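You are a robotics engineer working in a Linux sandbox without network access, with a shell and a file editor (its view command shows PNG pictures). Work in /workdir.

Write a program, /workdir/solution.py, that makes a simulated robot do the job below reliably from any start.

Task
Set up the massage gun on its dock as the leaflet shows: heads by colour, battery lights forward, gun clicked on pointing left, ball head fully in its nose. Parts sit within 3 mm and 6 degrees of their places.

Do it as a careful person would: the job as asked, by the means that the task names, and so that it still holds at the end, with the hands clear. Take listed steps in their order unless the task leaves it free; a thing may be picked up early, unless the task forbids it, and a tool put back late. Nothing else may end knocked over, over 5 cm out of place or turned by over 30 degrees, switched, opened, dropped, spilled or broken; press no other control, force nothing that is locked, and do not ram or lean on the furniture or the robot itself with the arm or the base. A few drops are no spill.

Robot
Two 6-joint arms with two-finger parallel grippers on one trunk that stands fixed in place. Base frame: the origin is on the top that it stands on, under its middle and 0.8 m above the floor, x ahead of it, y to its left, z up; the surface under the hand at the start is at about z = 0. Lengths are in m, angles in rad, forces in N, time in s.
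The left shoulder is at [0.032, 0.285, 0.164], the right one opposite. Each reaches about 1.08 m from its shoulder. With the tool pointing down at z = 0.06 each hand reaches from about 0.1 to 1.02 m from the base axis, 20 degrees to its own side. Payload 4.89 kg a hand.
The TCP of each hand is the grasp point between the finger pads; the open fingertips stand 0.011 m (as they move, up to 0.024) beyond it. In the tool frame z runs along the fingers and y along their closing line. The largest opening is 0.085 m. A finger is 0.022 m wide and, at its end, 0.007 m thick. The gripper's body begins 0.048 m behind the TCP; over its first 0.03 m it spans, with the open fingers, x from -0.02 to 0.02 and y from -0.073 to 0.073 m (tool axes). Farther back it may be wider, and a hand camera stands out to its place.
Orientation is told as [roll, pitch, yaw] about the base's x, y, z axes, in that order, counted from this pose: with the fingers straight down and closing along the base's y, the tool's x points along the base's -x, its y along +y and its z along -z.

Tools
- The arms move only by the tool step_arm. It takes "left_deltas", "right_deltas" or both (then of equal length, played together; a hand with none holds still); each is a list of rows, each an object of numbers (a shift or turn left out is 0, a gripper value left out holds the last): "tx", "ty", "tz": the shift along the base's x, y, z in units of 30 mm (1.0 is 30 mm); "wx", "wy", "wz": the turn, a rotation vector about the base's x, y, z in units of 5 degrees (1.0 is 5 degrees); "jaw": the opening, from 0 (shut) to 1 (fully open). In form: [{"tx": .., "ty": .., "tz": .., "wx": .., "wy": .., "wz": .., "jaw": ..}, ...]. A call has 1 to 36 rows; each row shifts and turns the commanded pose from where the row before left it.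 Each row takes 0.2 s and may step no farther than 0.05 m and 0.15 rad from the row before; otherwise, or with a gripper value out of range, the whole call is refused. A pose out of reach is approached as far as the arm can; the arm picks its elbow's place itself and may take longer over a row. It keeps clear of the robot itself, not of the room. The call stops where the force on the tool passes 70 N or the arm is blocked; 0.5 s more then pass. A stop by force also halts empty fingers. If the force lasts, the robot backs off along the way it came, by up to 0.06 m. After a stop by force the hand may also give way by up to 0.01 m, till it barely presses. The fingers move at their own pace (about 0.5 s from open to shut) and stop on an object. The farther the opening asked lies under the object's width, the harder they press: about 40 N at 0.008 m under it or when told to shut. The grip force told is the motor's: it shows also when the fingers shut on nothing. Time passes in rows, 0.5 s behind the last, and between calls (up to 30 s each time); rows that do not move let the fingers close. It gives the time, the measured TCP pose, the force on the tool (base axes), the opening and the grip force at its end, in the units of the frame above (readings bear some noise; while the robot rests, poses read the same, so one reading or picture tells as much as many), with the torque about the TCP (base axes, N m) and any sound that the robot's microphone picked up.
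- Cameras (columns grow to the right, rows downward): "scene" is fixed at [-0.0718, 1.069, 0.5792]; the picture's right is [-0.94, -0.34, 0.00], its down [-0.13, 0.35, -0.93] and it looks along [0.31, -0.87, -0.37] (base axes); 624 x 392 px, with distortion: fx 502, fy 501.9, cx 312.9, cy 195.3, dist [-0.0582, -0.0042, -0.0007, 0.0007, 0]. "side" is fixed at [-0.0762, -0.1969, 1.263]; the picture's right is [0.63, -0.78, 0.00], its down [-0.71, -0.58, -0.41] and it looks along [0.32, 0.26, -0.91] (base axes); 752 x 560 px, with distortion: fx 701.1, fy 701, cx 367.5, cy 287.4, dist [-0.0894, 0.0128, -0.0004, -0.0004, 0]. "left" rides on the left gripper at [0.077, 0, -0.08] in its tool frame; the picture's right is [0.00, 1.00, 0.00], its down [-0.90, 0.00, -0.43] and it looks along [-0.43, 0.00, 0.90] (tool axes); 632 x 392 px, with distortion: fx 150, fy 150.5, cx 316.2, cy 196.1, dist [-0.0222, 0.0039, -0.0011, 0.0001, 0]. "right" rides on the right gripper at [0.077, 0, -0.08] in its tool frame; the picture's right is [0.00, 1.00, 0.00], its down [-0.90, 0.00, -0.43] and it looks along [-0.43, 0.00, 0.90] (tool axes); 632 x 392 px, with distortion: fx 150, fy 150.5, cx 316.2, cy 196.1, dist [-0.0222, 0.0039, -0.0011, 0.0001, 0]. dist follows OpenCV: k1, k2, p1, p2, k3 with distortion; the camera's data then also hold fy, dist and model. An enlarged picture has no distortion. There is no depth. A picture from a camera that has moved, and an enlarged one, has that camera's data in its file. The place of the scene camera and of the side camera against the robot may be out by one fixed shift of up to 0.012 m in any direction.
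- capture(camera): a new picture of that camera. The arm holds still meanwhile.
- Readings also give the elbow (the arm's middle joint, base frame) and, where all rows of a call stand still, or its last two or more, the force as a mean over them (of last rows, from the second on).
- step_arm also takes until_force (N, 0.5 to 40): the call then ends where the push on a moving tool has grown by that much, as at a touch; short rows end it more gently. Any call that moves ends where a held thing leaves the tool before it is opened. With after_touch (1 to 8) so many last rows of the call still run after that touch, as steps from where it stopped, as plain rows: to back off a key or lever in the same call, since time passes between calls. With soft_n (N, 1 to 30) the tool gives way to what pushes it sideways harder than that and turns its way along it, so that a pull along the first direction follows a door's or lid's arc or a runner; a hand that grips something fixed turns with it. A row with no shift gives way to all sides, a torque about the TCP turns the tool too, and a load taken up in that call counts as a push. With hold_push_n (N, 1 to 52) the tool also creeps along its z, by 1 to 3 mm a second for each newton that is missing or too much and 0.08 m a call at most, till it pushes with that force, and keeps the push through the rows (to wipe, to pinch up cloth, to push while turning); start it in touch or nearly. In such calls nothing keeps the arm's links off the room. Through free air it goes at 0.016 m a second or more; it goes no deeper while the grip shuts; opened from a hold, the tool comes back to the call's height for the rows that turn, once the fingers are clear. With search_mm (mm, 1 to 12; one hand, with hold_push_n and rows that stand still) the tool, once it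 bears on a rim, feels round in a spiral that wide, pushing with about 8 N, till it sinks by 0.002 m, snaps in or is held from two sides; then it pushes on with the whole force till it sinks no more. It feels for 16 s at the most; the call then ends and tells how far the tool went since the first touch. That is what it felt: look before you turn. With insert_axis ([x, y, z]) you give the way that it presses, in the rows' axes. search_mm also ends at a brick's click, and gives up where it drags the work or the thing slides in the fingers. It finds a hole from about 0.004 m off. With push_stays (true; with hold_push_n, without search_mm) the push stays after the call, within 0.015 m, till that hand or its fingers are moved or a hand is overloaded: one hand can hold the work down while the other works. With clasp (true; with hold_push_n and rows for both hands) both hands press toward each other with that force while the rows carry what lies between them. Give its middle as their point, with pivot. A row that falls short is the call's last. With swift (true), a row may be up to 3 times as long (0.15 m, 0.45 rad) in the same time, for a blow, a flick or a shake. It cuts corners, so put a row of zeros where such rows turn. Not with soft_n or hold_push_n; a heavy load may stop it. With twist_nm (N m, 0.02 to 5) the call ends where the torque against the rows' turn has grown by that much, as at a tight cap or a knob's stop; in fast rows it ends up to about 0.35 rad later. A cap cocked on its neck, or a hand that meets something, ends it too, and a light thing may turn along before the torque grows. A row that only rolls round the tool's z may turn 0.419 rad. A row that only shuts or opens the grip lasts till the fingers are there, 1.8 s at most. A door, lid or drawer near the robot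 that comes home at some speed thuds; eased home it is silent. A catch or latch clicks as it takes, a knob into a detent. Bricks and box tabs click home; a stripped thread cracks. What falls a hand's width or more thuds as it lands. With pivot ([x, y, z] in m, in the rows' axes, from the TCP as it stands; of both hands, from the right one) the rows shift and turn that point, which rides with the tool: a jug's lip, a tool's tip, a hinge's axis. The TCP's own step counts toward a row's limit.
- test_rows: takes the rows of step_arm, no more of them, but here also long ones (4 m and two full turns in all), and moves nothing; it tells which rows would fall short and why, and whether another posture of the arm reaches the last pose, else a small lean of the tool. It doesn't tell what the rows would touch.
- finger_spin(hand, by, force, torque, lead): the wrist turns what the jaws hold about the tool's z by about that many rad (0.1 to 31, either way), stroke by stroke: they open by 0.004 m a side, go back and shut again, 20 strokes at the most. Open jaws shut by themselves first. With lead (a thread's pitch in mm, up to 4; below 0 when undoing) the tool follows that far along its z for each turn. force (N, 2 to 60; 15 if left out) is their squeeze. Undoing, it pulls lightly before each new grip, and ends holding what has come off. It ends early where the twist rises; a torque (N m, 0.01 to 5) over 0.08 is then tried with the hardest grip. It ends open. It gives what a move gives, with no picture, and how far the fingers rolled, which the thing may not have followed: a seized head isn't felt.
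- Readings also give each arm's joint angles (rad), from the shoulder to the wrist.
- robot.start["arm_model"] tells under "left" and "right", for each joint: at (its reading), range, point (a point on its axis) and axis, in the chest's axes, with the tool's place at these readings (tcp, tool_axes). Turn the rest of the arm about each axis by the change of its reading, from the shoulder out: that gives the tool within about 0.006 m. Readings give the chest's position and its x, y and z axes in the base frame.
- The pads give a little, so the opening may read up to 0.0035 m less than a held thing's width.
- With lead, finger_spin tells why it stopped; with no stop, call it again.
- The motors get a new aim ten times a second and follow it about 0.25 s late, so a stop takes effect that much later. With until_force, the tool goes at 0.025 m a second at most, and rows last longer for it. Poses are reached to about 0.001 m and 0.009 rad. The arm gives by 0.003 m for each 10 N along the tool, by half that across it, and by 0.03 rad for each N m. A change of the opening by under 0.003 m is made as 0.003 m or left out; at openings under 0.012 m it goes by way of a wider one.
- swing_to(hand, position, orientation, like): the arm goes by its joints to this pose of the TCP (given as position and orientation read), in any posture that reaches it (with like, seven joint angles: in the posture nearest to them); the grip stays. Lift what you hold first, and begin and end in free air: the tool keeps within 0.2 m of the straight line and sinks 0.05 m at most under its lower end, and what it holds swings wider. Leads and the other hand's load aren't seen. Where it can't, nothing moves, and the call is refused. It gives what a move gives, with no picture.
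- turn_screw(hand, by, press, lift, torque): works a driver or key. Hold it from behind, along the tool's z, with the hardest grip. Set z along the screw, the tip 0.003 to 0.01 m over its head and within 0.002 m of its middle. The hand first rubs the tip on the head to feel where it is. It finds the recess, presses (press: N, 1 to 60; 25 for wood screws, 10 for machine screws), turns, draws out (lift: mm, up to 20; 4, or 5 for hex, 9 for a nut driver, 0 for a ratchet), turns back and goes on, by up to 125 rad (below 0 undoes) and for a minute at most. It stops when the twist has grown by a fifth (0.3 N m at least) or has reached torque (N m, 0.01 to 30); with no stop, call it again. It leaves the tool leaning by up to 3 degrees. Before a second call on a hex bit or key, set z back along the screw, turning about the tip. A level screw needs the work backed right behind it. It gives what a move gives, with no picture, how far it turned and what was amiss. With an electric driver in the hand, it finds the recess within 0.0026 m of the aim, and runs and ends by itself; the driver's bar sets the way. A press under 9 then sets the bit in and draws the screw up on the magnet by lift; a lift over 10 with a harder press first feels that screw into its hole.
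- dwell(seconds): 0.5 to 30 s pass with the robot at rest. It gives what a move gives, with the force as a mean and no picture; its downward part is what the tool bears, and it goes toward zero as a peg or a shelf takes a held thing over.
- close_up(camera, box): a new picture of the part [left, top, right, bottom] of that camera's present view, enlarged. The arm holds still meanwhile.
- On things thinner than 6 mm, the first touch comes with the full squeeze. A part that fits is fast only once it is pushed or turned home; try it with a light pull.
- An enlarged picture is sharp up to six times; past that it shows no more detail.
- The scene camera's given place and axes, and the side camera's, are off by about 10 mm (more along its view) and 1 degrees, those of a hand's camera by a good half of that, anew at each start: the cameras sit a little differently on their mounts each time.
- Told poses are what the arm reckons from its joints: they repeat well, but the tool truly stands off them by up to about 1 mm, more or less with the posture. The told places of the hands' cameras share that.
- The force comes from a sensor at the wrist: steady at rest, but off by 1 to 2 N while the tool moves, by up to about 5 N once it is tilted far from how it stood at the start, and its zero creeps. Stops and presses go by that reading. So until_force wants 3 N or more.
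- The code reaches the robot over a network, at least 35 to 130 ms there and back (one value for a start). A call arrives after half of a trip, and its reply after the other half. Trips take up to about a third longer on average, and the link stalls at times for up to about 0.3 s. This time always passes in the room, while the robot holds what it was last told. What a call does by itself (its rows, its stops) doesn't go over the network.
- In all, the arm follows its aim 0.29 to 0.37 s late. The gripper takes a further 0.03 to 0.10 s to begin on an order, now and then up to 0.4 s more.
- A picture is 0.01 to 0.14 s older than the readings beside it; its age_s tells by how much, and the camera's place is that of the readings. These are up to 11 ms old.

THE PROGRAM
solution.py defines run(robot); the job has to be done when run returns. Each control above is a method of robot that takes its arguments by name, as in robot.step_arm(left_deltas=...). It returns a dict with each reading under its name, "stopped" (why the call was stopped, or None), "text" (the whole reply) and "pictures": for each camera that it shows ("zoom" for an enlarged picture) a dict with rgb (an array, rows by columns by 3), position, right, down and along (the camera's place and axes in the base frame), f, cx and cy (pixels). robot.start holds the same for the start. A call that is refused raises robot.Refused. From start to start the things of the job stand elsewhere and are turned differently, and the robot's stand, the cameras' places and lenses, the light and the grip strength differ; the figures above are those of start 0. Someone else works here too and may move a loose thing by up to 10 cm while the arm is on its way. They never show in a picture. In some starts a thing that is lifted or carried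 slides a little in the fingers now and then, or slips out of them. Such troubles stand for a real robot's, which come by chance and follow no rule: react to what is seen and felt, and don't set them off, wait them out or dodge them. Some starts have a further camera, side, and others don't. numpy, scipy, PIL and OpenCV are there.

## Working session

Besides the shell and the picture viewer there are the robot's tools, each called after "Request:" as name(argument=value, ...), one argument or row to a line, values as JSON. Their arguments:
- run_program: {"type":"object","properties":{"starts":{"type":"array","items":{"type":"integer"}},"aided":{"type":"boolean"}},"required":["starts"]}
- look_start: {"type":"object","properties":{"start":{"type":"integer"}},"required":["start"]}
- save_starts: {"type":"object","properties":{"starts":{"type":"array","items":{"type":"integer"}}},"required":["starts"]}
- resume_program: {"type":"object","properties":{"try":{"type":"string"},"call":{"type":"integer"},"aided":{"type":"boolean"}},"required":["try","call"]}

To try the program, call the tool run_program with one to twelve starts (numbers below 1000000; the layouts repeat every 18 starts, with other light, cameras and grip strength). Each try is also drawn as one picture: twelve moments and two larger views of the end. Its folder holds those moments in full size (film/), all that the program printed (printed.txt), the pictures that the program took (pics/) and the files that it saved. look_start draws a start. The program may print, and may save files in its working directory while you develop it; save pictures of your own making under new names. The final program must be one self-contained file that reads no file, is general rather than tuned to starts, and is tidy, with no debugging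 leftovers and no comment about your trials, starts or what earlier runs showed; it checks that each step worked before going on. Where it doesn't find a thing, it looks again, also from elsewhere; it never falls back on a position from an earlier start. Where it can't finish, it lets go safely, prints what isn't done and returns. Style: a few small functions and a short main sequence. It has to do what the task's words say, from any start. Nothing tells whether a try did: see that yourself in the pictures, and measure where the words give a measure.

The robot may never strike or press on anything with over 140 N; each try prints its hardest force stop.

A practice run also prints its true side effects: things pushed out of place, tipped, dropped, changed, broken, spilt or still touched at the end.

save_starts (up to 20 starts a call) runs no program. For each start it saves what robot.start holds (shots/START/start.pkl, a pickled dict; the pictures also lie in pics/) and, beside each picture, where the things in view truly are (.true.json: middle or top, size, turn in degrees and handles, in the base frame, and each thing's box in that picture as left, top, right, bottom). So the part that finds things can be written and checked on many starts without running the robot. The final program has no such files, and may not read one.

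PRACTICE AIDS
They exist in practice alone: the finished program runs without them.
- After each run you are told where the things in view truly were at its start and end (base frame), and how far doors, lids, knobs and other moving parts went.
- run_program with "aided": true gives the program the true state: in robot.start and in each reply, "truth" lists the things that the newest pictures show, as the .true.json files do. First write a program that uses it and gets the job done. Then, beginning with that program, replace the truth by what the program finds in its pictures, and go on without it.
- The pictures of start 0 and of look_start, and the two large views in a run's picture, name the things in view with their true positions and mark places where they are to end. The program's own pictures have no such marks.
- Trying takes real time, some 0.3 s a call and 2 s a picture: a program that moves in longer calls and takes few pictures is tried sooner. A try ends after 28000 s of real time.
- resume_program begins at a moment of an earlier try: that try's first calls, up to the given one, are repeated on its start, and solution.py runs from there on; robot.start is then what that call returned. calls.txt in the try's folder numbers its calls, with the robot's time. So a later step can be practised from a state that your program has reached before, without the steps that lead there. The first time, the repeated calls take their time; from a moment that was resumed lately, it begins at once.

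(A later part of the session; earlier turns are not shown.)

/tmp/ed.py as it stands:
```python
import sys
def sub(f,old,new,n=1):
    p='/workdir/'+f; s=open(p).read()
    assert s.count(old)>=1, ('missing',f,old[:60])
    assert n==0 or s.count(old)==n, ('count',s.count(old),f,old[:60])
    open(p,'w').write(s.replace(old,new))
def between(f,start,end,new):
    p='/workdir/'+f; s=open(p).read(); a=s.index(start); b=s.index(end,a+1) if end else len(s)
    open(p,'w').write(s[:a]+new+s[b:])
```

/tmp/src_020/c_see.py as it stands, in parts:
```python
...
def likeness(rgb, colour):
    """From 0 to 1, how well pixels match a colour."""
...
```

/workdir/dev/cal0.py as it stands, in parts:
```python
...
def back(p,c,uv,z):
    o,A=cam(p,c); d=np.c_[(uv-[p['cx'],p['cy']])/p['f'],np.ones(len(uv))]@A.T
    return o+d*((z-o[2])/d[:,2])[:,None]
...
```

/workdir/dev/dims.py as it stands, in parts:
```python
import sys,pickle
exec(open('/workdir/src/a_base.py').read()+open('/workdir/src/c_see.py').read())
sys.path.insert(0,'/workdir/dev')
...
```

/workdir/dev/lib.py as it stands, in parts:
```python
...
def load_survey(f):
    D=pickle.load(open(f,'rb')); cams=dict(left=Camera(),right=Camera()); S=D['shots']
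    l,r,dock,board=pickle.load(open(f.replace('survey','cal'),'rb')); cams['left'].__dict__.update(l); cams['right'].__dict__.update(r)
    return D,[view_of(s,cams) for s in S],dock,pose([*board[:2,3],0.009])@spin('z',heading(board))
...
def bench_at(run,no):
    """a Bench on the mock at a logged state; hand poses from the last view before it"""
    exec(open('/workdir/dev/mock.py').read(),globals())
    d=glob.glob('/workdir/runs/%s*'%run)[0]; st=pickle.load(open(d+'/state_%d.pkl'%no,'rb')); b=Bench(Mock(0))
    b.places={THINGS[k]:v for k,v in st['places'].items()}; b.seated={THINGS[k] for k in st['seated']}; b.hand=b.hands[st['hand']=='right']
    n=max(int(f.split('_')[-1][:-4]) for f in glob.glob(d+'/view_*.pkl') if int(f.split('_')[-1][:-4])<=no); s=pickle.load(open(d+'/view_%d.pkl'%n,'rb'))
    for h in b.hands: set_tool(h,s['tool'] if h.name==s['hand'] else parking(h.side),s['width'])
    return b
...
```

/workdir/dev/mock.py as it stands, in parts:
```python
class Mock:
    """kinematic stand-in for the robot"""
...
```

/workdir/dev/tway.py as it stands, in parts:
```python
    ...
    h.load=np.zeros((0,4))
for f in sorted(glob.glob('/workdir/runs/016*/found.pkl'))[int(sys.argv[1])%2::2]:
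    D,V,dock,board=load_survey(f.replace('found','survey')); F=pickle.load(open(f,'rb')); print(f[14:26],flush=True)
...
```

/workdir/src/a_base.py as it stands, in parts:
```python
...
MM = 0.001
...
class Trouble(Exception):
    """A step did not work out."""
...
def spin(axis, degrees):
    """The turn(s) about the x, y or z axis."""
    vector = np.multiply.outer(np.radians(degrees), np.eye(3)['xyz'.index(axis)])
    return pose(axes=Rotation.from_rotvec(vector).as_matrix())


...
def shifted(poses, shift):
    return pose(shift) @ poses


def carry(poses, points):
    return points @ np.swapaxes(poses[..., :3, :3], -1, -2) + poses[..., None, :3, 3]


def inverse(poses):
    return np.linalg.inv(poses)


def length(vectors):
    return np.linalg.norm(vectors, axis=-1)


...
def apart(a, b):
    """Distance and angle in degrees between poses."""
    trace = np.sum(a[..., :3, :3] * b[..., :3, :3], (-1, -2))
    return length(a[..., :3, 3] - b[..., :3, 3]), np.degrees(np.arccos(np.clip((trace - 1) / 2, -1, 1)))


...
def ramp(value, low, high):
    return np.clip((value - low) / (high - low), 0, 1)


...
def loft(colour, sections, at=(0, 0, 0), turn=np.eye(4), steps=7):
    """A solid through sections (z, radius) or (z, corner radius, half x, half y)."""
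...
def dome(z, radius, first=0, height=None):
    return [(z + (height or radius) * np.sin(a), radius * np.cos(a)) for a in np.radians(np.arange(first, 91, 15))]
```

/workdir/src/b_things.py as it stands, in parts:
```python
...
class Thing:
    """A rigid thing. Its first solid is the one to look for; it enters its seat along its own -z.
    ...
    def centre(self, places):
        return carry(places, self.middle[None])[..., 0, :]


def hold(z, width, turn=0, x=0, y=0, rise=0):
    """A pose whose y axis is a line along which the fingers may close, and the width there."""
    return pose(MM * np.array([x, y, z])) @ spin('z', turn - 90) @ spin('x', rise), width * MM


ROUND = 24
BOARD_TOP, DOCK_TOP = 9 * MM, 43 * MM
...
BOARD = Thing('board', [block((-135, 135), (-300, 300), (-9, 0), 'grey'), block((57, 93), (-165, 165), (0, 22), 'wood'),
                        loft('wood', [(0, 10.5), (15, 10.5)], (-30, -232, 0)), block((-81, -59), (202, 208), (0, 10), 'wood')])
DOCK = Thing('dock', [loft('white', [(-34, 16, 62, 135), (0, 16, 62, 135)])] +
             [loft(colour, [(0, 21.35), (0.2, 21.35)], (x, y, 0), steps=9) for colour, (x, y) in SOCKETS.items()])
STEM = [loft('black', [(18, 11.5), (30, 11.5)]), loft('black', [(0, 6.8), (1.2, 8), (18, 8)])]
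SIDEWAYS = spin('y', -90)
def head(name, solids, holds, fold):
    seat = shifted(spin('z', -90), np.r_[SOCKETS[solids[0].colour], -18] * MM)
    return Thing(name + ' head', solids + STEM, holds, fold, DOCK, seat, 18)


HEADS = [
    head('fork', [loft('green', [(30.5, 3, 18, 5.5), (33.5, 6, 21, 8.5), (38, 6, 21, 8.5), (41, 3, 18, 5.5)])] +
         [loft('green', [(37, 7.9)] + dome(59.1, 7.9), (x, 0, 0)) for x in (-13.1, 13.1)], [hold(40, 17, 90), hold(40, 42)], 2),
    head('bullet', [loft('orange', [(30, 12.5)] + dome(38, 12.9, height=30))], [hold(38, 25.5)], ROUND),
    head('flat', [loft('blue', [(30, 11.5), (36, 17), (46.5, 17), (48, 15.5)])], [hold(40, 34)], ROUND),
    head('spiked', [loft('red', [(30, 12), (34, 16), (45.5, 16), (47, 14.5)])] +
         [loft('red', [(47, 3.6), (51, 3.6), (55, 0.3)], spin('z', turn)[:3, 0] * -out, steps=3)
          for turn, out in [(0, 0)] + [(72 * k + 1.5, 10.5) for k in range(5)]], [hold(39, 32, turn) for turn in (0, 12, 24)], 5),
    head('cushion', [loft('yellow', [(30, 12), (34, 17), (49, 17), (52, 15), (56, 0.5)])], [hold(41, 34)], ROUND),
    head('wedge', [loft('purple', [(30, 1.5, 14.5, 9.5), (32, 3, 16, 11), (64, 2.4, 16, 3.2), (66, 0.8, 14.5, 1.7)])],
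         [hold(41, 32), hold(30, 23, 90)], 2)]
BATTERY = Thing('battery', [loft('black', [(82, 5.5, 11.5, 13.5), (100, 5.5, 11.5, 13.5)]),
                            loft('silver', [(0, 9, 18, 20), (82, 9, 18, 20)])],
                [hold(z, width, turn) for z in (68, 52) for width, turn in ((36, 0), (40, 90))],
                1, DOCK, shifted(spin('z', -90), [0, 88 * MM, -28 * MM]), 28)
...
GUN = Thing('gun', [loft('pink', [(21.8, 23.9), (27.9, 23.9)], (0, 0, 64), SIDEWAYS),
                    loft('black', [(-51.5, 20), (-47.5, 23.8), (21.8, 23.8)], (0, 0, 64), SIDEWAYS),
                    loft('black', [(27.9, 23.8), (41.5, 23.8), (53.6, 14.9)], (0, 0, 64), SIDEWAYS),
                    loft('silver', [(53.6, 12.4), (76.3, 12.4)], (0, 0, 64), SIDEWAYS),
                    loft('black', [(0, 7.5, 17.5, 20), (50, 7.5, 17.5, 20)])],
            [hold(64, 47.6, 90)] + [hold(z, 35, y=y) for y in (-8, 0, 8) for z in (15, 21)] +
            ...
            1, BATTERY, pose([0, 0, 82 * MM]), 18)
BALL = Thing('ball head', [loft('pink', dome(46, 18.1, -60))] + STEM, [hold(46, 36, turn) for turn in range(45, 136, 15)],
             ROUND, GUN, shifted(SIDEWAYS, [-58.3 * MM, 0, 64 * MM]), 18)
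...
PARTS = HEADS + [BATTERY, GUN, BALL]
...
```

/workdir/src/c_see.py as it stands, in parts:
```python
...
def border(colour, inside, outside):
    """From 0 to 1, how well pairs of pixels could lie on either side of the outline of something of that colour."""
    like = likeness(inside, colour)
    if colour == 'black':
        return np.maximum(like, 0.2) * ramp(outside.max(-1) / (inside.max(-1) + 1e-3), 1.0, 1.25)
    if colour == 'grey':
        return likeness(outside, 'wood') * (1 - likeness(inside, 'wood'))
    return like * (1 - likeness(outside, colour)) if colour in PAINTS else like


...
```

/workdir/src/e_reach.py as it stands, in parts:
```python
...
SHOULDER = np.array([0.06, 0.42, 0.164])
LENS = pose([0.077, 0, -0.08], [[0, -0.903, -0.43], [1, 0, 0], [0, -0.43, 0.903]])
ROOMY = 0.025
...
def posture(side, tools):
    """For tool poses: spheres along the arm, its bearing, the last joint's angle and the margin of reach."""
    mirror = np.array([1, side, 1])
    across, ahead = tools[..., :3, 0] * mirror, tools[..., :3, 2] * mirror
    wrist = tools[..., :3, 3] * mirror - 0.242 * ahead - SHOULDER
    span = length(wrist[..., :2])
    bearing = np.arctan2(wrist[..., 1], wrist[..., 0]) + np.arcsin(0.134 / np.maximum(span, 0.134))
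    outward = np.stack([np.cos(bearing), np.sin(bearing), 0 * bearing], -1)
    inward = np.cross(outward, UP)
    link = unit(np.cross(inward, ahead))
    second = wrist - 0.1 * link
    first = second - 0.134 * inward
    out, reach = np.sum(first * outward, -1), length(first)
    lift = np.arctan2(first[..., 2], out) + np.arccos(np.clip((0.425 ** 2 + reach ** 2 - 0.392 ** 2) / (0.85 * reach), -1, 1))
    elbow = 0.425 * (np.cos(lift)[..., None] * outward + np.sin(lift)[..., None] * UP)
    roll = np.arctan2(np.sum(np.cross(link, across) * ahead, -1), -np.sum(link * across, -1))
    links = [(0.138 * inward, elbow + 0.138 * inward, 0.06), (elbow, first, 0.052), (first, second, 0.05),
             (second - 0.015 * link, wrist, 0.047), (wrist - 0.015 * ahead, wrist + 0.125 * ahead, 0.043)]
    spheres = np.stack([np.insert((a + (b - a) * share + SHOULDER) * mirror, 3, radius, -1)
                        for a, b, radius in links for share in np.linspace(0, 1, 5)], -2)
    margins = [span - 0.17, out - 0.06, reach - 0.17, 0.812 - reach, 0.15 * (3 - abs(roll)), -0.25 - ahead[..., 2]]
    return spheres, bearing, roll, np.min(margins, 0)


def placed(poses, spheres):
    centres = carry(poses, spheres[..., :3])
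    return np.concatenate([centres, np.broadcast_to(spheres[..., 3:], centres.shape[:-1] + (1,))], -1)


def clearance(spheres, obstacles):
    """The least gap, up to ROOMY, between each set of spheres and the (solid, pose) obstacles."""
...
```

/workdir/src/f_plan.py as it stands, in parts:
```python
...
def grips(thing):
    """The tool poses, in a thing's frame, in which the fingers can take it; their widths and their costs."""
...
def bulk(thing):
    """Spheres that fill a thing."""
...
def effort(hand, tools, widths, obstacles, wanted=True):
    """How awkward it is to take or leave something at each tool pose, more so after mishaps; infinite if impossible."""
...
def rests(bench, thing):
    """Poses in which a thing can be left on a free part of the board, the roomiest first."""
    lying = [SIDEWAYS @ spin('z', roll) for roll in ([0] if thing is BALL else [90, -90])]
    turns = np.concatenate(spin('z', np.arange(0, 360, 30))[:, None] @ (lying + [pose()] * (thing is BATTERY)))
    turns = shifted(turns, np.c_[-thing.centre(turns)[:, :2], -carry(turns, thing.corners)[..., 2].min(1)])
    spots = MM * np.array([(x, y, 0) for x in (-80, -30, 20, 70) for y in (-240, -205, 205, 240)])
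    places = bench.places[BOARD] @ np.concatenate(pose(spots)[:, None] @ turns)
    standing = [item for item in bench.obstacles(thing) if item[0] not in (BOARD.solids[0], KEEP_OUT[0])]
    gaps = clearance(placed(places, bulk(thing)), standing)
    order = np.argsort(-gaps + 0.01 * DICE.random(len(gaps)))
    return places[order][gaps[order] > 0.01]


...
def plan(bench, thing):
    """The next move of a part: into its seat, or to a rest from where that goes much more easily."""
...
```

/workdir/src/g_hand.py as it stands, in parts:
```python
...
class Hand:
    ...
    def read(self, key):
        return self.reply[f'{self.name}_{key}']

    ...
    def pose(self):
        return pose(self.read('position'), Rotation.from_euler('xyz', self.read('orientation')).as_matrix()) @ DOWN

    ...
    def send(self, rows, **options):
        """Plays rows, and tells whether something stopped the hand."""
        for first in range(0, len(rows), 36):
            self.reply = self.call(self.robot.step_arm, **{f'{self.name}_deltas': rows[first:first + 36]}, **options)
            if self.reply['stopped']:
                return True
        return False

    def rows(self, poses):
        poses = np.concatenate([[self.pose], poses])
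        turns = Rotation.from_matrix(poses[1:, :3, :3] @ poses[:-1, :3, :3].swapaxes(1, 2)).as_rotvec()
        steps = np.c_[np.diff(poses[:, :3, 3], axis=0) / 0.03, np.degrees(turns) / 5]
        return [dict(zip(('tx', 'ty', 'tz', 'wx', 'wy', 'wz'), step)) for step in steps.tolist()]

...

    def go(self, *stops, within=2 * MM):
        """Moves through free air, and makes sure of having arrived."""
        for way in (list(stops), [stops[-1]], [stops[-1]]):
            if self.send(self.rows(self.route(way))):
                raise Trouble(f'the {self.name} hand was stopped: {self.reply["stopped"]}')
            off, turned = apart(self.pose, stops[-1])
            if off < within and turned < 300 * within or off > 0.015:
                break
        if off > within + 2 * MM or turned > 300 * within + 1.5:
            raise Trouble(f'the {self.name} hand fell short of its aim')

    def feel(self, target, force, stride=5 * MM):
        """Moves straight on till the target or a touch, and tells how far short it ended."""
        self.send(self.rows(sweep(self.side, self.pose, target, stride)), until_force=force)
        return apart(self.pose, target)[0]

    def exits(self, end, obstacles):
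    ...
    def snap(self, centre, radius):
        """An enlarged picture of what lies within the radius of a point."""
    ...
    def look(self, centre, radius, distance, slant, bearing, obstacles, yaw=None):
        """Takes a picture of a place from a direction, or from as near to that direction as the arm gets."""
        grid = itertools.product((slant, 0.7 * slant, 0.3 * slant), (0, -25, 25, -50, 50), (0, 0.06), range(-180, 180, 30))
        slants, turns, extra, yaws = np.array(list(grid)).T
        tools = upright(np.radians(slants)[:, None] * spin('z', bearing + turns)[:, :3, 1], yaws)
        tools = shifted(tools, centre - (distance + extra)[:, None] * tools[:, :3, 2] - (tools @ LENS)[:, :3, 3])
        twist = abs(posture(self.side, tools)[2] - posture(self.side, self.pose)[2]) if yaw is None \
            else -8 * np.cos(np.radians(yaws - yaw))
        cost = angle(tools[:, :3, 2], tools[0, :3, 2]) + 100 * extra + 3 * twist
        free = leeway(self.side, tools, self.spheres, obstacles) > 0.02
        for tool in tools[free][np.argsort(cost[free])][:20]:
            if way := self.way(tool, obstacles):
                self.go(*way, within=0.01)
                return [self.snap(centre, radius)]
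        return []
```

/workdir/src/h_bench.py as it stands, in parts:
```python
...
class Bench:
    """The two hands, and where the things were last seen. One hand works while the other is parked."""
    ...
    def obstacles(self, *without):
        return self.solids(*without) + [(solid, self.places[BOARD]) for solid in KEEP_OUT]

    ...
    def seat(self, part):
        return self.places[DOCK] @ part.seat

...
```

```bash
cd /workdir && cat > /tmp/e3.py <<'EOF'
exec(open('/workdir/dev/ed.py').read())
sub('src/b_things.py',"""[loft('red', [(47, 3.6), (51, 3.6), (55, 0.3)], spin('z', turn)[:3, 0] * -out, steps=3)""","""[loft('spike', [(47, 3.6), (51, 3.6), (55, 0.3)], spin('z', turn)[:3, 0] * -out, steps=4)""")
sub('src/b_things.py',"[(72 * k + 1.5, 10.5) for k in range(5)]","[(72 * k, 11) for k in range(5)]")
sub('src/b_things.py',"[(30.5, 3, 18, 5.5), (33.5, 6, 21, 8.5), (38, 6, 21, 8.5), (41, 3, 18, 5.5)]","[(30.3, 3, 18, 5.7), (33.3, 6, 21, 8.7), (39, 6, 21, 8.7), (42, 3, 18, 5.7)]")
sub('src/b_things.py',"[loft('green', [(37, 7.9)] + dome(59.1, 7.9), (x, 0, 0)) for x in (-13.1, 13.1)]","[loft('green', [(37, 8)] + dome(59, 8), (x, 0, 0)) for x in (-13, 13)]")
sub('src/b_things.py',"(30, 1.5, 14.5, 9.5), (32, 3, 16, 11)","(30, 1.5, 14.5, 9.1), (32, 3, 16, 10.6)")
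sub('src/c_see.py',"""    if colour == 'grey':
""","""    if colour == 'spike':
        return likeness(inside, 'red')
    if colour == 'grey':
""")
sub('src/c_see.py',"""    like = likeness(inside, colour)
    if colour == 'black':
        return np.maximum(like, 0.2) * ramp(outside.max(-1) / (inside.max(-1) + 1e-3), 1.0, 1.25)
    if colour == 'spike':
        return likeness(inside, 'red')
""","""    like = likeness(inside, 'red' if colour == 'spike' else colour)
    if colour == 'black':
        return np.maximum(like, 0.2) * ramp(outside.max(-1) / (inside.max(-1) + 1e-3), 1.0, 1.25)
""")
sub('src/e_reach.py',"""    margins = [span - 0.17, out - 0.06, reach - 0.17, 0.812 - reach, 0.15 * (3 - abs(roll)), -0.25 - ahead[..., 2]]
""","""    margins = [span - 0.17, out - 0.06, reach - 0.17, 0.812 - reach, 0.15 * (3 - abs(roll)), -0.25 - ahead[..., 2],
               0.5 * (OUTERMOST - bearing)]
""")
sub('src/e_reach.py',"""LENS = pose(""","""OUTERMOST = 0.9  # At a greater bearing the low housing of the shoulder swings over the board.
LENS = pose(""")
sub('src/f_plan.py',"for x in (-80, -30, 20, 70)","for x in (-70, -25, 20, 70)")
between('src/g_hand.py','    def go(self, *stops','    def feel(','''    def go(self, *stops, within=2 * MM):
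        """Moves through free air, and makes sure of having arrived. Where it meets something it goes a little way back."""
        for way in (list(stops), [stops[-1]], [stops[-1]]):
            route = self.route(way)
            if self.send(self.rows(route)):
                why, passed = self.reply['stopped'], route[:apart(route, self.pose)[0].argmin()]
                if len(passed) and 'left the tool' not in why:
                    self.send(self.rows(self.route(list(passed[:-4:-1]))))
                raise Trouble(f'the {self.name} hand was stopped: {why}')
            off, turned = apart(self.pose, stops[-1])
            if off < within and turned < 300 * within or off > 0.015:
                break
        if off > within + 2 * MM or turned > 300 * within + 1.5:
            raise Trouble(f'the {self.name} hand fell short of its aim')

''')
sub('src/g_hand.py','''            if way := self.way(tool, obstacles):
                self.go(*way, within=0.01)
                return [self.snap(centre, radius)]
        return []''','''            if way := self.way(tool, obstacles):
                with contextlib.suppress(Trouble):
                    self.go(*way, within=0.01)
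                    return [self.snap(centre, radius)]
                break
        return []''')
EOF
python3 /tmp/e3.py; cat dev/tfind.py; (timeout 570 python3 dev/tfind.py 016 > /tmp/f.txt 2>&1 &); timeout 570 python3 dev/tplan.py 016 > /tmp/p.txt 2>&1; grep -E "start|REST|NO PLAN|cost [1-9][0-9]" /tmp/p.txt | cut -c1-150;  python3 /tmp/t3.py 2>&1 | head -9
```

```text
exec(open('/workdir/dev/lib.py').read())
names=sys.argv[2].split(',') if len(sys.argv)>2 else None
for f in sorted(glob.glob('/workdir/runs/%s*/survey.pkl'%sys.argv[1])):
    D,V,dock,board=load_survey(f); print(f[14:26],len(V))
    pts,others=search_points(dock,board); res={}
    for th in PARTS:
        if names and th.name.split()[0] not in names: continue
        t=time.time(); fit=find(th,V[1:],pts,others,[]); tr=D['truth'].get(NAMES[th])
        if fit is None: print('  ',th.name,'NONE'); continue
        c=th.centre(fit.place); res[th]=fit.place; others=others+[(s,fit.place) for s in th.solids]
        dy=(heading(fit.place)-tr['yaw']+180/th.fold)%(360/th.fold)-180/th.fold
        print('  %-13s'%th.name,((c-tr['centre'])*1000).round(1),'tilt %.1f/%d'%(angle(fit.place[:3,2],UP),tr['tilt']),'dyaw %.1f'%dy,'share %.2f merit %.2f'%(fit.share,fit.merit),'%.1fs'%(time.time()-t),'lit %.2f'%lit(fit.place,V) if th is BATTERY else '')
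    if not names: pickle.dump({k.name:v for k,v in res.items()},open(f.replace('survey','found'),'wb'))
016_start188
  gun           right cost 11.3 w 35 lean 25/60 gap 6.9/9.8 tip [ 0  5 19] cam [ 0.5  0.  -0.9]  0.4s
016_start189
  gun           left  cost 14.1 w 48 lean 6/0 gap 13.0/15.7 tip [-33  -8  64] cam [-1.  0. -0.] REST [0.34 0.19 0.03] 2.8s
016_start191
016_start192
  gun           right cost 22.0 w 25 lean 15/15 gap 5.8/14.0 tip [-64  -8  64] cam [-0.8  0.5  0.3] REST [0.39 0.09 0.03] 1.8s
016_start193
  gun           right cost 10.0 w 35 lean 25/60 gap 8.4/8.7 tip [ 0  1 17] cam [ 0.5 -0.  -0.9]  0.4s
016_start196
  gun           left  cost 10.3 w 35 lean 4/0 gap 13.4/17.7 tip [ 0 -6 21] cam [-1. -0. -0.] REST [0.39 0.24 0.03] 4.3s
016_start197
parking (np.float64(44.95347582151762), np.float64(-7.417171343209586))
021_start222 [ 0.32  -0.152  0.049]
  end [0.227 0.01  0.218] beta -64 lift 8 | max beta 44 lift -9 
  end [ 0.49  -0.076  0.219] beta -24 lift 25 | max beta -24 lift 25 
  end [ 0.282 -0.219  0.289] beta -16 lift -32 | max beta -16 lift -32 
  end [ 0.161 -0.283  0.217] beta -54 lift -42 | max beta -16 lift -32 
  end [ 0.324 -0.449  0.292] beta 38 lift -22 | max beta 38 lift -22 
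  end [ 0.481 -0.344  0.24 ] beta 6 lift 5 | max beta 36 lift -21 
  end [ 0.373 -0.244  0.253] beta -29 lift -9 | max beta 5 lift 3 
```

```bash
cd /workdir && sleep 100; grep -E "spiked|NONE" /tmp/f.txt | cut -c1-110; echo; awk '/merit/{for(i=1;i<=NF;i++) if($i=="merit") m=$(i+1); if(m<0.62) print}' /tmp/f.txt | cut -c1-120; wc -l /tmp/f.txt
```

```text
  spiked head   [-0.3 -0.4 -0.6] tilt 0.0/0 dyaw 0.4 share 0.77 merit 0.74 7.8s 
  spiked head   [ 0.8  0.5 -1.4] tilt 0.0/0 dyaw 0.4 share 0.78 merit 0.75 6.8s 
  spiked head   [ 0.3  0.3 -1.1] tilt 0.0/0 dyaw 0.2 share 0.82 merit 0.79 5.5s 
  spiked head   [-0.6  0.5 -1.4] tilt 0.0/0 dyaw 0.8 share 0.76 merit 0.73 5.0s 
  spiked head   [-0.7  0.2 -1.1] tilt 0.0/0 dyaw 0.8 share 0.74 merit 0.72 4.8s 
  spiked head   [ 0.4  0.3 -1.1] tilt 0.0/0 dyaw 0.5 share 0.80 merit 0.77 4.9s 
  spiked head   [-0.   0.7 -0.9] tilt 0.0/0 dyaw -0.1 share 0.80 merit 0.77 4.9s 

  gun           [ 0.4 -1.3 -0.7] tilt 85.4/86 dyaw -0.3 share 0.62 merit 0.61 3.1s 
70 /tmp/f.txt
```

```bash
cd /workdir && cat > dev/trand.py <<'EOF'
# feasibility of parts that were moved or dropped
exec(open('/workdir/dev/lib.py').read()); exec(open('/workdir/dev/mock.py').read())
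seed=int(sys.argv[1]); rng=np.random.default_rng(seed); tally=collections.Counter(); T0=time.time()
def random_place(b,th):
    for _ in range(200):
        if th is GUN: R=rng.choice([pose(),spin('x',86),spin('x',-86)]); kind='up' if R[2,2]>.9 else 'side'
        elif rng.random()<0.3 and th is not BALL: R,kind=pose(),'up'
        else: R,kind=SIDEWAYS@spin('z',90*rng.integers(4)*(th is not BALL)),'lying'
        R=spin('z',rng.uniform(0,360))@R; c0=th.centre(b.places[th]); s=rng.random()*(kind!='up')*(rng.random()<.5); c=c0*(1-s)+s*th.centre(b.seat(th)); a=rng.uniform(0,6.28); c=c+rng.uniform(0.03,0.1)*np.array([np.cos(a),np.sin(a),0])
        loc=carry(inverse(b.places[BOARD]),c[None])[0]; z=BOARD_TOP if abs(loc[0])<.135 and abs(loc[1])<.3 else 0
        loc=carry(inverse(b.places[DOCK]),c[None])[0]; z=DOCK_TOP if abs(loc[0])<.05 and abs(loc[1])<.12 and kind!='up' else z
        P=shifted(R,np.r_[c[:2]-th.centre(R)[:2],z+0.0005-carry(R,th.corners)[:,2].min()])
        if clearance(placed(P[None],bulk(th)),b.obstacles(th))[0]>0: return P,kind
while time.time()-T0<500:
  for f in sorted(glob.glob('/workdir/runs/016*/found.pkl')):
    D,V,dock,board=load_survey(f.replace('found','survey')); F=pickle.load(open(f,'rb'))
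    b=Bench(Mock(0)); b.places={BOARD:board,DOCK:dock,**{t:F[t.name] for t in PARTS}}
    for th in PARTS:
        if time.time()-T0>500: break
        P,kind=random_place(b,th); b.places[th]=P; t=time.time(); res='loop'
        for k in range(4):
            m=plan(b,th)
            if m.cost==np.inf: res='NONE%d'%k; break
            b.places[th]=m.goal; b.hand=m.hand
            if apart(m.goal,b.seat(th))[0]<1e-6: res='ok%d'%k; break
        tally[th.name.split()[0] if th in(GUN,BATTERY,BALL) else 'head',kind,res]+=1
        if res[:2]!='ok':
            c=th.centre(P); near=sorted((length(o.centre(b.places[o])-c),o.name[:5]) for o in PARTS if o is not th and o not in b.seated)[:1]
            print(f[23:26],th.name,kind,res,'at board',((c-board[:3,3])*1000).round(),'axis',P[:3,2].round(1),'x',P[:3,0].round(1),'Y0 %.2f'%board[1,3],[(n,round(d*1000)) for d,n in near],'%.0fs'%(time.time()-t),flush=True)
        b.places[th]=b.seat(th); b.seated.add(th)
print(sorted(tally.items()))
EOF
(timeout 570 python3 dev/trand.py 1 > /tmp/r1.txt 2>&1 &); timeout 570 python3 dev/trand.py 2 > /tmp/r2.txt 2>&1; sleep 8; cat /tmp/r1.txt /tmp/r2.txt | cut -c1-700
```

```text
188 bullet head lying NONE0 at board [120. 129.  13.] axis [ 0.2 -1.   0. ] x [-1.  -0.2  0. ] Y0 -0.05 [('wedge', 69)] 4s
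188 flat head lying NONE0 at board [130.  22.  18.] axis [-0.5 -0.8  0. ] x [ 0.8 -0.5 -0. ] Y0 -0.05 [('spike', 57)] 6s
188 spiked head lying NONE0 at board [ 40. -50.  16.] axis [-0.  1.  0.] x [ 0.  0. -1.] Y0 -0.05 [('cushi', 50)] 3s
189 spiked head lying NONE0 at board [ 37. -30.  16.] axis [ 0.2 -1.   0. ] x [-0.  0.  1.] Y0 -0.05 [('cushi', 94)] 3s
189 ball head lying NONE0 at board [-102.  166.   19.] axis [-0.5 -0.8  0. ] x [0. 0. 1.] Y0 -0.05 [] 8s
191 fork head lying NONE0 at board [  40. -120.   22.] axis [-0.3 -1.   0. ] x [-0. -0. -1.] Y0 -0.05 [('cushi', 52)] 2s
191 spiked head lying NONE0 at board [121.  97.  17.] axis [-0.2 -1.   0. ] x [-0. -0. -1.] Y0 -0.05 [('wedge', 52)] 4s
191 wedge head lying NONE0 at board [ 12. 147.  12.] axis [ 0.9 -0.5  0. ] x [ 0.5  0.9 -0. ] Y0 -0.05 [('ball ', 119)] 2s
193 cushion head lying NONE0 at board [ 31. -31.  18.] axis [ 0.2 -1.   0. ] x [-1.  -0.2  0. ] Y0 -0.00 [('wedge', 125)] 4s
193 wedge head lying NONE0 at board [-51. 101.  50.] axis [-0.2  1.   0. ] x [ 0. -0.  1.] Y0 -0.00 [('batte', 91)] 2s
193 ball head lying NONE0 at board [-82. 166.  19.] axis [1.  0.3 0. ] x [-0. -0.  1.] Y0 -0.00 [] 7s
196 flat head lying NONE0 at board [ 33. -40.  18.] axis [ 0.4 -0.9  0. ] x [-0.9 -0.4  0. ] Y0 0.00 [('cushi', 62)] 4s
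196 wedge head lying NONE0 at board [132. -11.  16.] axis [-0.6  0.8  0. ] x [ 0. -0.  1.] Y0 0.00 [('gun', 257)] 2s
196 gun side NONE0 at board [  75. -241.   24.] axis [0.8 0.6 0.1] x [ 0.6 -0.8  0. ] Y0 0.00 [('ball ', 493)] 4s
197 fork head lying NONE0 at board [ -8. -58.  56.] axis [ 0.3 -1.   0. ] x [-0.  0.  1.] Y0 -0.05 [('cushi', 88)] 2s
197 spiked head lying NONE0 at board [ 33. -24.  16.] axis [0.4 0.9 0. ] x [-0.9  0.4 -0. ] Y0 -0.05 [('cushi', 72)] 4s
188 bullet head lying NONE0 at board [117. 107.  13.] axis [-0.1  1.   0. ] x [1.  0.1 0. ] Y0 -0.05 [('wedge', 54)] 3s
189 battery lying NONE0 at board [ 47. 274.  19.] axis [-0.9  0.5  0. ] x [-0.  0. -1.] Y0 -0.05 [('ball ', 125)] 8s
191 fork head lying NONE0 at board [ 129. -152.   22.] axis [-0.9  0.5  0. ] x [ 0. -0.  1.] Y0 -0.05 [('cushi', 89)] 2s
192 gun side NONE0 at board [-124. -221.   24.] axis [-0.7 -0.7  0.1] x [-0.7  0.7  0. ] Y0 -0.15 [('ball ', 455)] 3s
193 fork head lying NONE0 at board [ 150. -119.   13.] axis [-0.2  1.   0. ] x [ 0. -0.  1.] Y0 -0.00 [('cushi', 86)] 2s
193 flat head lying NONE0 at board [124. -55.  18.] axis [-0.9  0.4  0. ] x [-0.4 -0.9 -0. ] Y0 -0.00 [('cushi', 58)] 4s
193 wedge head lying NONE0 at board [32. 65. 16.] axis [-0.5 -0.9  0. ] x [0. 0. 1.] Y0 -0.00 [('batte', 126)] 2s
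193 gun side NONE0 at board [ 113. -192.   24.] axis [ 1.  -0.1  0.1] x [-0.1 -1.   0. ] Y0 -0.00 [('ball ', 462)] 3s
197 gun side NONE0 at board [-105. -248.   24.] axis [0.8 0.6 0.1] x [ 0.6 -0.8  0. ] Y0 -0.05 [('ball ', 481)] 3s
188 wedge head lying NONE0 at board [-83.  63.  50.] axis [-0.3  1.   0. ] x [ 0.  0. -1.] Y0 -0.05 [('ball ', 171)] 2s
188 battery lying NONE0 at board [-79. 296.  19.] axis [-0.8 -0.6  0. ] x [0. 0. 1.] Y0 -0.05 [('ball ', 66)] 9s
189 battery lying NONE0 at board [ 51. 282.  19.] axis [-0.9  0.4  0. ] x [-0.  0. -1.] Y0 -0.05 [('ball ', 131)] 9s
189 gun side NONE0 at board [  70. -236.   24.] axis [ 0.2 -1.   0.1] x [-1.  -0.2  0. ] Y0 -0.05 [('ball ', 488)] 5s
192 bullet head lying NONE0 at board [111. 121.  13.] axis [-0.3  1.   0. ] x [ 0. -0.  1.] Y0 -0.15 [('wedge', 58)] 5s
192 spiked head lying NONE0 at board [21. 69. 16.] axis [0.2 1.  0. ] x [ 1.  -0.2  0. ] Y0 -0.15 [('wedge', 60)] 5s
196 fork head lying NONE0 at board [  10. -175.   22.] axis [0.8 0.6 0. ] x [-0. -0.  1.] Y0 0.00 [('gun', 77)] 1s
196 flat head lying NONE0 at board [ 29. -50.  18.] axis [ 0.6 -0.8  0. ] x [ 0.8  0.6 -0. ] Y0 0.00 [('cushi', 59)] 4s
197 fork head lying NONE0 at board [ -10. -156.   22.] axis [0.9 0.4 0. ] x [ 0. -0. -1.] Y0 -0.05 [('cushi', 113)] 2s
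197 flat head lying NONE0 at board [-35. -13.  52.] axis [-1.  -0.3  0. ] x [ 0.3 -1.  -0. ] Y0 -0.05 [('spike', 118)] 8s
197 cushion head lying NONE0 at board [  33. -103.   18.] axis [-0.5  0.9  0. ] x [ 0. -0.  1.] Y0 -0.05 [('wedge', 182)] 6s
197 gun side NONE0 at board [ -78. -201.   24.] axis [0.1 1.  0.1] x [ 1.  -0.1  0. ] Y0 -0.05 [('ball ', 433)] 3s
188 cushion head lying NONE0 at board [-63.  -1.  52.] axis [ 0.3 -0.9  0. ] x [ 0.9  0.3 -0. ] Y0 -0.05 [('wedge', 162)] 6s
189 fork head lying NONE0 at board [   3. -171.   22.] axis [-0.7 -0.7  0. ] x [-0. -0. -1.] Y0 -0.05 [('gun', 91)] 2s
191 wedge head lying NONE0 at board [-21.  93.  50.] axis [-1.  -0.3  0. ] x [0. 0. 1.] Y0 -0.05 [('ball ', 150)] 2s
192 bullet head lying NONE0 at board [113.  70.  13.] axis [-0.2 -1.   0. ] x [0. 0. 1.] Y0 -0.15 [('wedge', 46)] 6s
192 wedge head lying NONE0 at board [123. 169.  16.] axis [-0.3  0.9  0. ] x [ 0. -0.  1.] Y0 -0.15 [('batte', 93)] 3s
192 battery up NONE0 at board [181. 267.  41.] axis [0. 0. 1.] x [ 0.8 -0.5  0. ] Y0 -0.15 [('ball ', 254)] 10s
193 fork head lying NONE0 at board [-45. -93.  56.] axis [-0.6  0.8  0. ] x [-0.  0. -1.] Y0 -0.00 [('cushi', 123)] 1s
193 bullet head lying NONE0 at board [42. 51. 13.] axis [-0.2 -1.   0. ] x [-1.   0.2  0. ] Y0 -0.00 [('wedge', 52)] 4s
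193 gun side NONE0 at board [  67. -229.   24.] axis [ 0.5 -0.9  0.1] x [-0.9 -0.5  0. ] Y0 -0.00 [('ball ', 481)] 4s
196 battery lying NONE0 at board [ 12. 286.  19.] axis [1.  0.2 0. ] x [-0. -0.  1.] Y0 0.00 [('ball ', 100)] 9s
196 gun side NONE0 at board [  80. -239.   24.] axis [ 0.3 -0.9  0.1] x [-1.  -0.3  0. ] Y0 0.00 [('ball ', 493)] 6s
197 flat head lying NONE0 at board [ 41. -51.  18.] axis [-0.2 -1.   0. ] x [-1.   0.2  0. ] Y0 -0.05 [('cushi', 47)] 7s
188 fork head lying NONE0 at board [ 132. -145.   22.] axis [-1.   0.1  0. ] x [ 0. -0.  1.] Y0 -0.05 [('cushi', 86)] 2s
188 wedge head lying NONE0 at board [35. 77. 16.] axis [-0.1 -1.   0. ] x [-0. -0. -1.] Y0 -0.05 [('ball ', 186)] 2s
188 gun side NONE0 at board [  55. -272.   24.] axis [-0.2  1.   0.1] x [1.  0.2 0. ] Y0 -0.05 [('ball ', 519)] 4s
189 flat head lying NONE0 at board [ 26. -14.  18.] axis [0.3 1.  0. ] x [-0. -0.  1.] Y0 -0.05 [('spike', 65)] 5s
189 battery lying NONE0 at board [ 95. 280.  19.] axis [-0.7  0.7  0. ] x [ 0. -0.  1.] Y0 -0.05 [('ball ', 172)] 8s
191 battery lying NONE0 at board [ 78. 226.  19.] axis [-0.9  0.5  0. ] x [-0.  0. -1.] Y0 -0.05 [('ball ', 148)] 9s
192 flat head lying NONE0 at board [28. 49. 18.] axis [-0.2 -1.   0. ] x [ 1.  -0.2 -0. ] Y0 -0.15 [('spike', 54)] 6s
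193 flat head lying NONE0 at board [36. 30. 18.] axis [ 0. -1.  0.] x [ 1.  0. -0.] Y0 -0.00 [('wedge', 69)] 3s
197 fork head lying NONE0 at board [  43. -170.   12.] axis [-0.9  0.5  0. ] x [0.5 0.9 0. ] Y0 -0.05 [('cushi', 96)] 2s
[(('ball', 'lying', 'NONE0'), 2), (('ball', 'lying', 'ok0'), 32), (('battery', 'lying', 'NONE0'), 6), (('battery', 'lying', 'ok0'), 9), (('battery', 'lying', 'ok1'), 5), (('battery', 'up', 'NONE0'), 1), (('battery', 'up', 'ok0'), 13), (('gun', 'side', 'NONE0'), 9), (('gun', 'side', 'ok0'), 4), (('gun', 'side', 'ok1'), 2), (('gun', 'up', 'ok0'), 19), (('head', 'lying', 'NONE0'), 40), (('head', 'lying', 'ok0'), 33), (('head', 'lying', 'ok1'), 30), (('head', 'up', 'ok0'), 102)]
188 wedge head lying NONE0 at board [116.  99.  16.] axis [ 0.2 -1.   0. ] x [-0. -0. -1.] Y0 -0.05 [('batte', 217)] 2s
189 fork head lying NONE0 at board [ -97. -106.   56.] axis [-1.  -0.3  0. ] x [-0.  0. -1.] Y0 -0.05 [('flat ', 191)] 2s
189 wedge head lying NONE0 at board [-104.  -17.   46.] axis [0.5 0.8 0. ] x [ 0.8 -0.5  0. ] Y0 -0.05 [('ball ', 252)] 3s
191 fork head lying NONE0 at board [-39. -73.  56.] axis [-0.9  0.5  0. ] x [-0.  0. -1.] Y0 -0.05 [('cushi', 117)] 2s
192 spiked head lying NONE0 at board [ 31. -29.  16.] axis [ 0.4 -0.9  0. ] x [ 0.9  0.4 -0. ] Y0 -0.15 [('cushi', 71)] 4s
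193 fork head lying NONE0 at board [ -32. -101.   56.] axis [-0.1 -1.   0. ] x [0. 0. 1.] Y0 -0.00 [('cushi', 111)] 2s
193 cushion head lying NONE0 at board [-65. -47.  52.] axis [ 0.5 -0.9  0. ] x [-0.  0.  1.] Y0 -0.00 [('wedge', 192)] 4s
196 cushion head lying NONE0 at board [128. -40.  18.] axis [0.1 1.  0. ] x [ 0.  0. -1.] Y0 0.00 [('wedge', 96)] 4s
197 fork head lying NONE0 at board [120. -98.  12.] axis [ 0.1 -1.   0. ] x [-1.  -0.1  0. ] Y0 -0.05 [('cushi', 52)] 2s
197 flat head lying NONE0 at board [130.  24.  18.] axis [-0.2  1.   0. ] x [ 0. -0.  1.] Y0 -0.05 [('spike', 58)] 6s
197 cushion head lying NONE0 at board [109.  -3.  18.] axis [ 0.3 -1.   0. ] x [-0.  0.  1.] Y0 -0.05 [('wedge', 109)] 5s
188 wedge head lying NONE0 at board [120.  61.  12.] axis [0.3 1.  0. ] x [-1.   0.3 -0. ] Y0 -0.05 [('batte', 251)] 2s
189 fork head lying NONE0 at board [  31. -169.   12.] axis [-0.1  1.   0. ] x [-1.  -0.1 -0. ] Y0 -0.05 [('gun', 89)] 1s
189 spiked head lying NONE0 at board [-56. -38.  50.] axis [-0.5 -0.9  0. ] x [0. 0. 1.] Y0 -0.05 [('cushi', 170)] 5s
189 battery lying NONE0 at board [ 66. 288.  19.] axis [-0.7  0.7  0. ] x [ 0. -0.  1.] Y0 -0.05 [('ball ', 148)] 9s
191 flat head lying NONE0 at board [122.  21.  18.] axis [-0.8  0.6  0. ] x [ 0. -0.  1.] Y0 -0.05 [('spike', 49)] 5s
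191 gun side NONE0 at board [-135. -246.   24.] axis [-0.5 -0.9  0.1] x [-0.9  0.5  0. ] Y0 -0.05 [('ball ', 483)] 4s
192 fork head lying NONE0 at board [  13. -216.   22.] axis [0.6 0.8 0. ] x [ 0.  0. -1.] Y0 -0.15 [('gun', 75)] 1s
192 flat head lying NONE0 at board [110. -27.  18.] axis [0.4 0.9 0. ] x [ 0.  0. -1.] Y0 -0.15 [('spike', 66)] 5s
192 cushion head lying NONE0 at board [  39. -108.   18.] axis [-0.3 -1.   0. ] x [ 1.  -0.3 -0. ] Y0 -0.15 [('gun', 151)] 6s
192 battery lying NONE0 at board [-19. 250.  19.] axis [-0.3  0.9  0. ] x [ 0.  0. -1.] Y0 -0.15 [('ball ', 54)] 9s
193 fork head lying NONE0 at board [ -30. -171.   22.] axis [-0.7 -0.8  0. ] x [-0. -0. -1.] Y0 -0.00 [('gun', 88)] 2s
193 battery lying NONE0 at board [  4. 268.  19.] axis [-0.9  0.4  0. ] x [-0.  0. -1.] Y0 -0.00 [('ball ', 82)] 8s
193 gun side NONE0 at board [  33. -197.   24.] axis [-0.5 -0.9  0.1] x [-0.9  0.5  0. ] Y0 -0.00 [('ball ', 441)] 5s
196 spiked head lying NONE0 at board [28. 85. 16.] axis [-0.2 -1.   0. ] x [ 1.  -0.2 -0. ] Y0 0.00 [('wedge', 97)] 3s
197 cushion head lying NONE0 at board [ 28. -76.  18.] axis [ 0.5 -0.9  0. ] x [ 0.9  0.5 -0. ] Y0 -0.05 [('wedge', 156)] 7s
188 wedge head lying NONE0 at board [-40.  39.  50.] axis [-0.7 -0.7  0. ] x [0. 0. 1.] Y0 -0.05 [('ball ', 197)] 2s
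191 spiked head lying NONE0 at board [124. -35.  16.] axis [-0.7  0.7  0. ] x [-0.7 -0.7 -0. ] Y0 -0.05 [('cushi', 69)] 5s
191 battery lying NONE0 at board [-102.  120.   53.] axis [-0.9 -0.5  0. ] x [0. 0. 1.] Y0 -0.05 [('ball ', 121)] 10s
192 gun up NONE0 at board [ -25. -164.   44.] axis [0. 0. 1.] x [-1.   0.1  0. ] Y0 -0.15 [('ball ', 398)] 3s
196 wedge head lying NONE0 at board [146.  33.   8.] axis [-0.1  1.   0. ] x [ 0.  0. -1.] Y0 0.00 [('batte', 254)] 2s
196 ball head lying NONE0 at board [-118.  166.   19.] axis [ 0.6 -0.8  0. ] x [-0.  0.  1.] Y0 0.00 [] 7s
197 spiked head lying NONE0 at board [121.  64.  16.] axis [0. 1. 0.] x [-1.  0. -0.] Y0 -0.05 [('wedge', 85)] 5s
197 wedge head lying NONE0 at board [-66. -15.  46.] axis [-0.4  0.9  0. ] x [-0.9 -0.4 -0. ] Y0 -0.05 [('ball ', 248)] 3s
197 gun side NONE0 at board [-109. -186.   24.] axis [0.8 0.6 0.1] x [ 0.6 -0.8  0. ] Y0 -0.05 [('ball ', 420)] 4s
188 spiked head lying NONE0 at board [-130. -132.   16.] axis [-0.7  0.7  0. ] x [-0.  0. -1.] Y0 -0.05 [('gun', 192)] 4s
188 gun side NONE0 at board [  54. -235.   24.] axis [-0.4  0.9  0.1] x [0.9 0.4 0. ] Y0 -0.05 [('ball ', 482)] 4s
189 spiked head lying NONE0 at board [29. 51. 16.] axis [0.4 0.9 0. ] x [-0.9  0.4 -0. ] Y0 -0.05 [('wedge', 68)] 5s
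189 battery lying NONE0 at board [ 12. 242.  19.] axis [-0.7  0.7  0. ] x [-0.  0. -1.] Y0 -0.05 [('ball ', 84)] 8s
192 wedge head lying NONE0 at board [42. 19. 16.] axis [-0.2 -1.   0. ] x [-0. -0. -1.] Y0 -0.15 [('ball ', 239)] 3s
193 fork head lying NONE0 at board [   4. -149.   12.] axis [ 1.  -0.2  0. ] x [ 0.2  1.  -0. ] Y0 -0.00 [('gun', 90)] 2s
193 bullet head lying NONE0 at board [ 87. 185.  13.] axis [ 1.  -0.2  0. ] x [-0.  0.  1.] Y0 -0.00 [('batte', 100)] 3s
196 bullet head lying NONE0 at board [108. 140.  13.] axis [-0.1 -1.   0. ] x [0. 0. 1.] Y0 0.00 [('wedge', 89)] 4s
196 flat head lying NONE0 at board [133.  27.  18.] axis [0.9 0.4 0. ] x [-0. -0.  1.] Y0 0.00 [('wedge', 34)] 4s
196 cushion head lying NONE0 at board [-64.  -6.  52.] axis [ 0.4 -0.9  0. ] x [-0. -0. -1.] Y0 0.00 [('wedge', 193)] 5s
197 spiked head lying NONE0 at board [125.   7.  16.] axis [ 0. -1.  0.] x [-1. -0.  0.] Y0 -0.05 [('cushi', 103)] 4s
197 gun side NONE0 at board [ -84. -236.   24.] axis [-0.5  0.9  0.1] x [0.9 0.5 0. ] Y0 -0.05 [('ball ', 468)] 3s
189 gun side NONE0 at board [  71. -197.   24.] axis [ 0.9 -0.4  0.1] x [-0.4 -0.9  0. ] Y0 -0.05 [('ball ', 451)] 4s
192 gun side NONE0 at board [-104. -275.   24.] axis [-0.  -1.   0.1] x [-1.  0.  0.] Y0 -0.15 [('ball ', 507)] 3s
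193 bullet head lying NONE0 at board [ 44. -62.  13.] axis [ 0.1 -1.   0. ] x [ 1.   0.1 -0. ] Y0 -0.00 [('cushi', 41)] 4s
193 flat head lying NONE0 at board [123.  -2.  18.] axis [ 0.1 -1.   0. ] x [-0.  0.  1.] Y0 -0.00 [('spike', 37)] 4s
197 fork head lying NONE0 at board [-28. -45.  56.] axis [-0.7 -0.7  0. ] x [0. 0. 1.] Y0 -0.05 [('flat ', 108)] 1s
197 bullet head lying NONE0 at board [107. 226.  13.] axis [1.  0.2 0. ] x [-0.2  1.  -0. ] Y0 -0.05 [('batte', 57)] 4s
197 wedge head lying NONE0 at board [ 38. -15.  12.] axis [-0.2  1.   0. ] x [1.  0.2 0. ] Y0 -0.05 [('ball ', 270)] 3s
188 flat head lying NONE0 at board [26. 83. 18.] axis [ 0.4 -0.9  0. ] x [-0.9 -0.4  0. ] Y0 -0.05 [('wedge', 53)] 4s
[(('ball', 'lying', 'NONE0'), 1), (('ball', 'lying', 'ok0'), 34), (('battery', 'lying', 'NONE0'), 5), (('battery', 'lying', 'ok0'), 5), (('battery', 'lying', 'ok1'), 10), (('battery', 'up', 'ok0'), 15), (('gun', 'side', 'NONE0'), 7), (('gun', 'side', 'ok0'), 4), (('gun', 'up', 'NONE0'), 1), (('gun', 'up', 'ok0'), 23), (('head', 'lying', 'NONE0'), 41), (('head', 'lying', 'ok0'), 34), (('head', 'lying', 'ok1'), 36), (('head', 'up', 'ok0'), 102)]
```

```bash
cd /workdir && grep -H -A4 -E "left the tool; the comma |has slipped|slid too far" runs/02[01]*/log.txt | grep -E "reply|find|slipped|slid" | sed 's/runs.//; s/.log.txt//; s/stopped in row//; s/the held thing.*comma//' | cut -c1-170; grep -H "is not where it was\|has moved" runs/02[01]*/log.txt | sed 's/runs.//; s/.log.txt//'| cut -c1-120
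```

```text
020_start215:[77 326s]    reply right  5 (right hand):  None F [-0.3, 0.3, -0.5] at [0.3407, 0.0638, 0.1567] w 0.0164
020_start215-[87 349s]   find bullet head 4 merit 0.69 err [0.2, -0.7, -1.7] tilt 0.0/0 at [0.362, 0.114, 0.041]
021_start223:[205 770s]    reply right  6 (right hand):  thud F [-0.5, 0.3, -0.8] at [0.287, -0.2517, 0.2047] w 0.0389
021_start223-[215 797s]   find gun 4 merit 0.67 err [-0.4, -1.4, -0.1] tilt 0.0/0 dyaw 0.7 at [0.278, -0.284, 0.053]
020_start210:[216 679s] !! TROUBLE in pick : the gun is not where it was
```

```bash
cd /workdir && cat > /tmp/e4.py <<'EOF'
exec(open('/workdir/dev/ed.py').read())
sub('src/b_things.py','''    return Thing(name + ' head', solids + STEM, holds, fold, DOCK, seat, 18)''','''    turns = {ROUND: [0], 5: [0, 18], 2: [0, 90]}[fold]
    holds += [hold(z, width, turn) for z, width in ((24, 23), (9, 16)) for turn in turns]
    return Thing(name + ' head', solids + STEM, holds, fold, DOCK, seat, 18)''')
sub('src/b_things.py',"[hold(41, 32), hold(30, 23, 90)], 2)]","[hold(41, 32)], 2)]")
sub('src/b_things.py',"[hold(46, 36, turn) for turn in range(45, 136, 15)],","[hold(46, 36, turn) for turn in range(45, 136, 15)] + [hold(9, 16, 90)],")
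sub('src/f_plan.py','''    lying = [SIDEWAYS @ spin('z', roll) for roll in ([0] if thing is BALL else [90, -90])]
    turns = np.concatenate(spin('z', np.arange(0, 360, 30))[:, None] @ (lying + [pose()] * (thing is BATTERY)))
''','''    rolls = {BALL: [0], GUN: [90, -90], BATTERY: [0, 90, 180, 270], HEADS[-1]: [0, 90]}.get(thing, [90])
    attitudes = [SIDEWAYS @ spin('z', roll) for roll in rolls] + [pose()] * (thing is BATTERY)
    turns = np.concatenate(spin('z', np.arange(0, 360, 30))[:, None] @ attitudes)
''')
sub('dev/trand.py',"SIDEWAYS@spin('z',90*rng.integers(4)*(th is not BALL))","SIDEWAYS@spin('z',90 if th is HEADS[0] else 90*rng.integers(4)*(th is not BALL))")
sub('dev/trand.py',"kind='up' if R[2,2]>.9 else 'side'","kind='up' if R[2,2]>.9 else 'side%+d'%np.sign(R[2,1])")
sub('dev/trand.py',"        P,kind=random_place(b,th); b.places[th]=P;","        P,kind=random_place(b,th)\n        while kind=='up': P,kind=random_place(b,th)\n        b.places[th]=P;")
sub('dev/trand.py',"res='NONE%d'%k; break","res='NONE' if any(np.isfinite(effort(h,(b.places[th]@th.alike)[:,None]@grips(th)[0],grips(th)[1],b.obstacles(th))).any() for h in b.hands) else 'NOPICK'; break")
sub('dev/trand.py',"print(sorted(tally.items()))","print('; '.join('%s %s %s %d'%(*k,n) for k,n in sorted(tally.items())))")
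EOF
python3 /tmp/e4.py; cat > /tmp/t10.py <<'EOF'
exec(open('/workdir/dev/lib.py').read())
for th in PARTS: G,W,C=grips(th); print(th.name,dict(zip(*[a.tolist() for a in np.unique((W*1000).round(),return_counts=True)])))
EOF
python3 /tmp/t10.py; (timeout 570 python3 dev/trand.py 1 > /tmp/r1.txt 2>&1 &); timeout 560 python3 dev/trand.py 2 > /tmp/r2.txt 2>&1; sleep 8; tail -qn1 /tmp/r1.txt /tmp/r2.txt
```

```text
fork head {16.0: 12, 17.0: 10, 23.0: 194, 42.0: 192}
bullet head {16.0: 6, 23.0: 42, 26.0: 192}
flat head {16.0: 6, 23.0: 16, 34.0: 192}
spiked head {16.0: 12, 23.0: 28, 32.0: 576}
cushion head {16.0: 6, 23.0: 10, 34.0: 192}
wedge head {16.0: 12, 23.0: 198, 32.0: 192}
battery {36.0: 302, 40.0: 302}
gun {25.0: 68, 35.0: 706, 48.0: 358}
ball head {16.0: 6, 36.0: 1344}
ball lying NOPICK 3; ball lying ok0 20; battery lying NONE 1; battery lying ok0 3; battery lying ok1 19; gun side+1 ok0 7; gun side+1 ok1 6; gun side-1 NONE 10; head lying NONE 11; head lying NOPICK 41; head lying ok0 45; head lying ok1 44
ball lying NOPICK 3; ball lying ok0 20; battery lying NOPICK 1; battery lying ok0 6; battery lying ok1 16; gun side+1 ok0 5; gun side+1 ok1 4; gun side-1 NONE 14; head lying NONE 11; head lying NOPICK 39; head lying ok0 45; head lying ok1 44
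```

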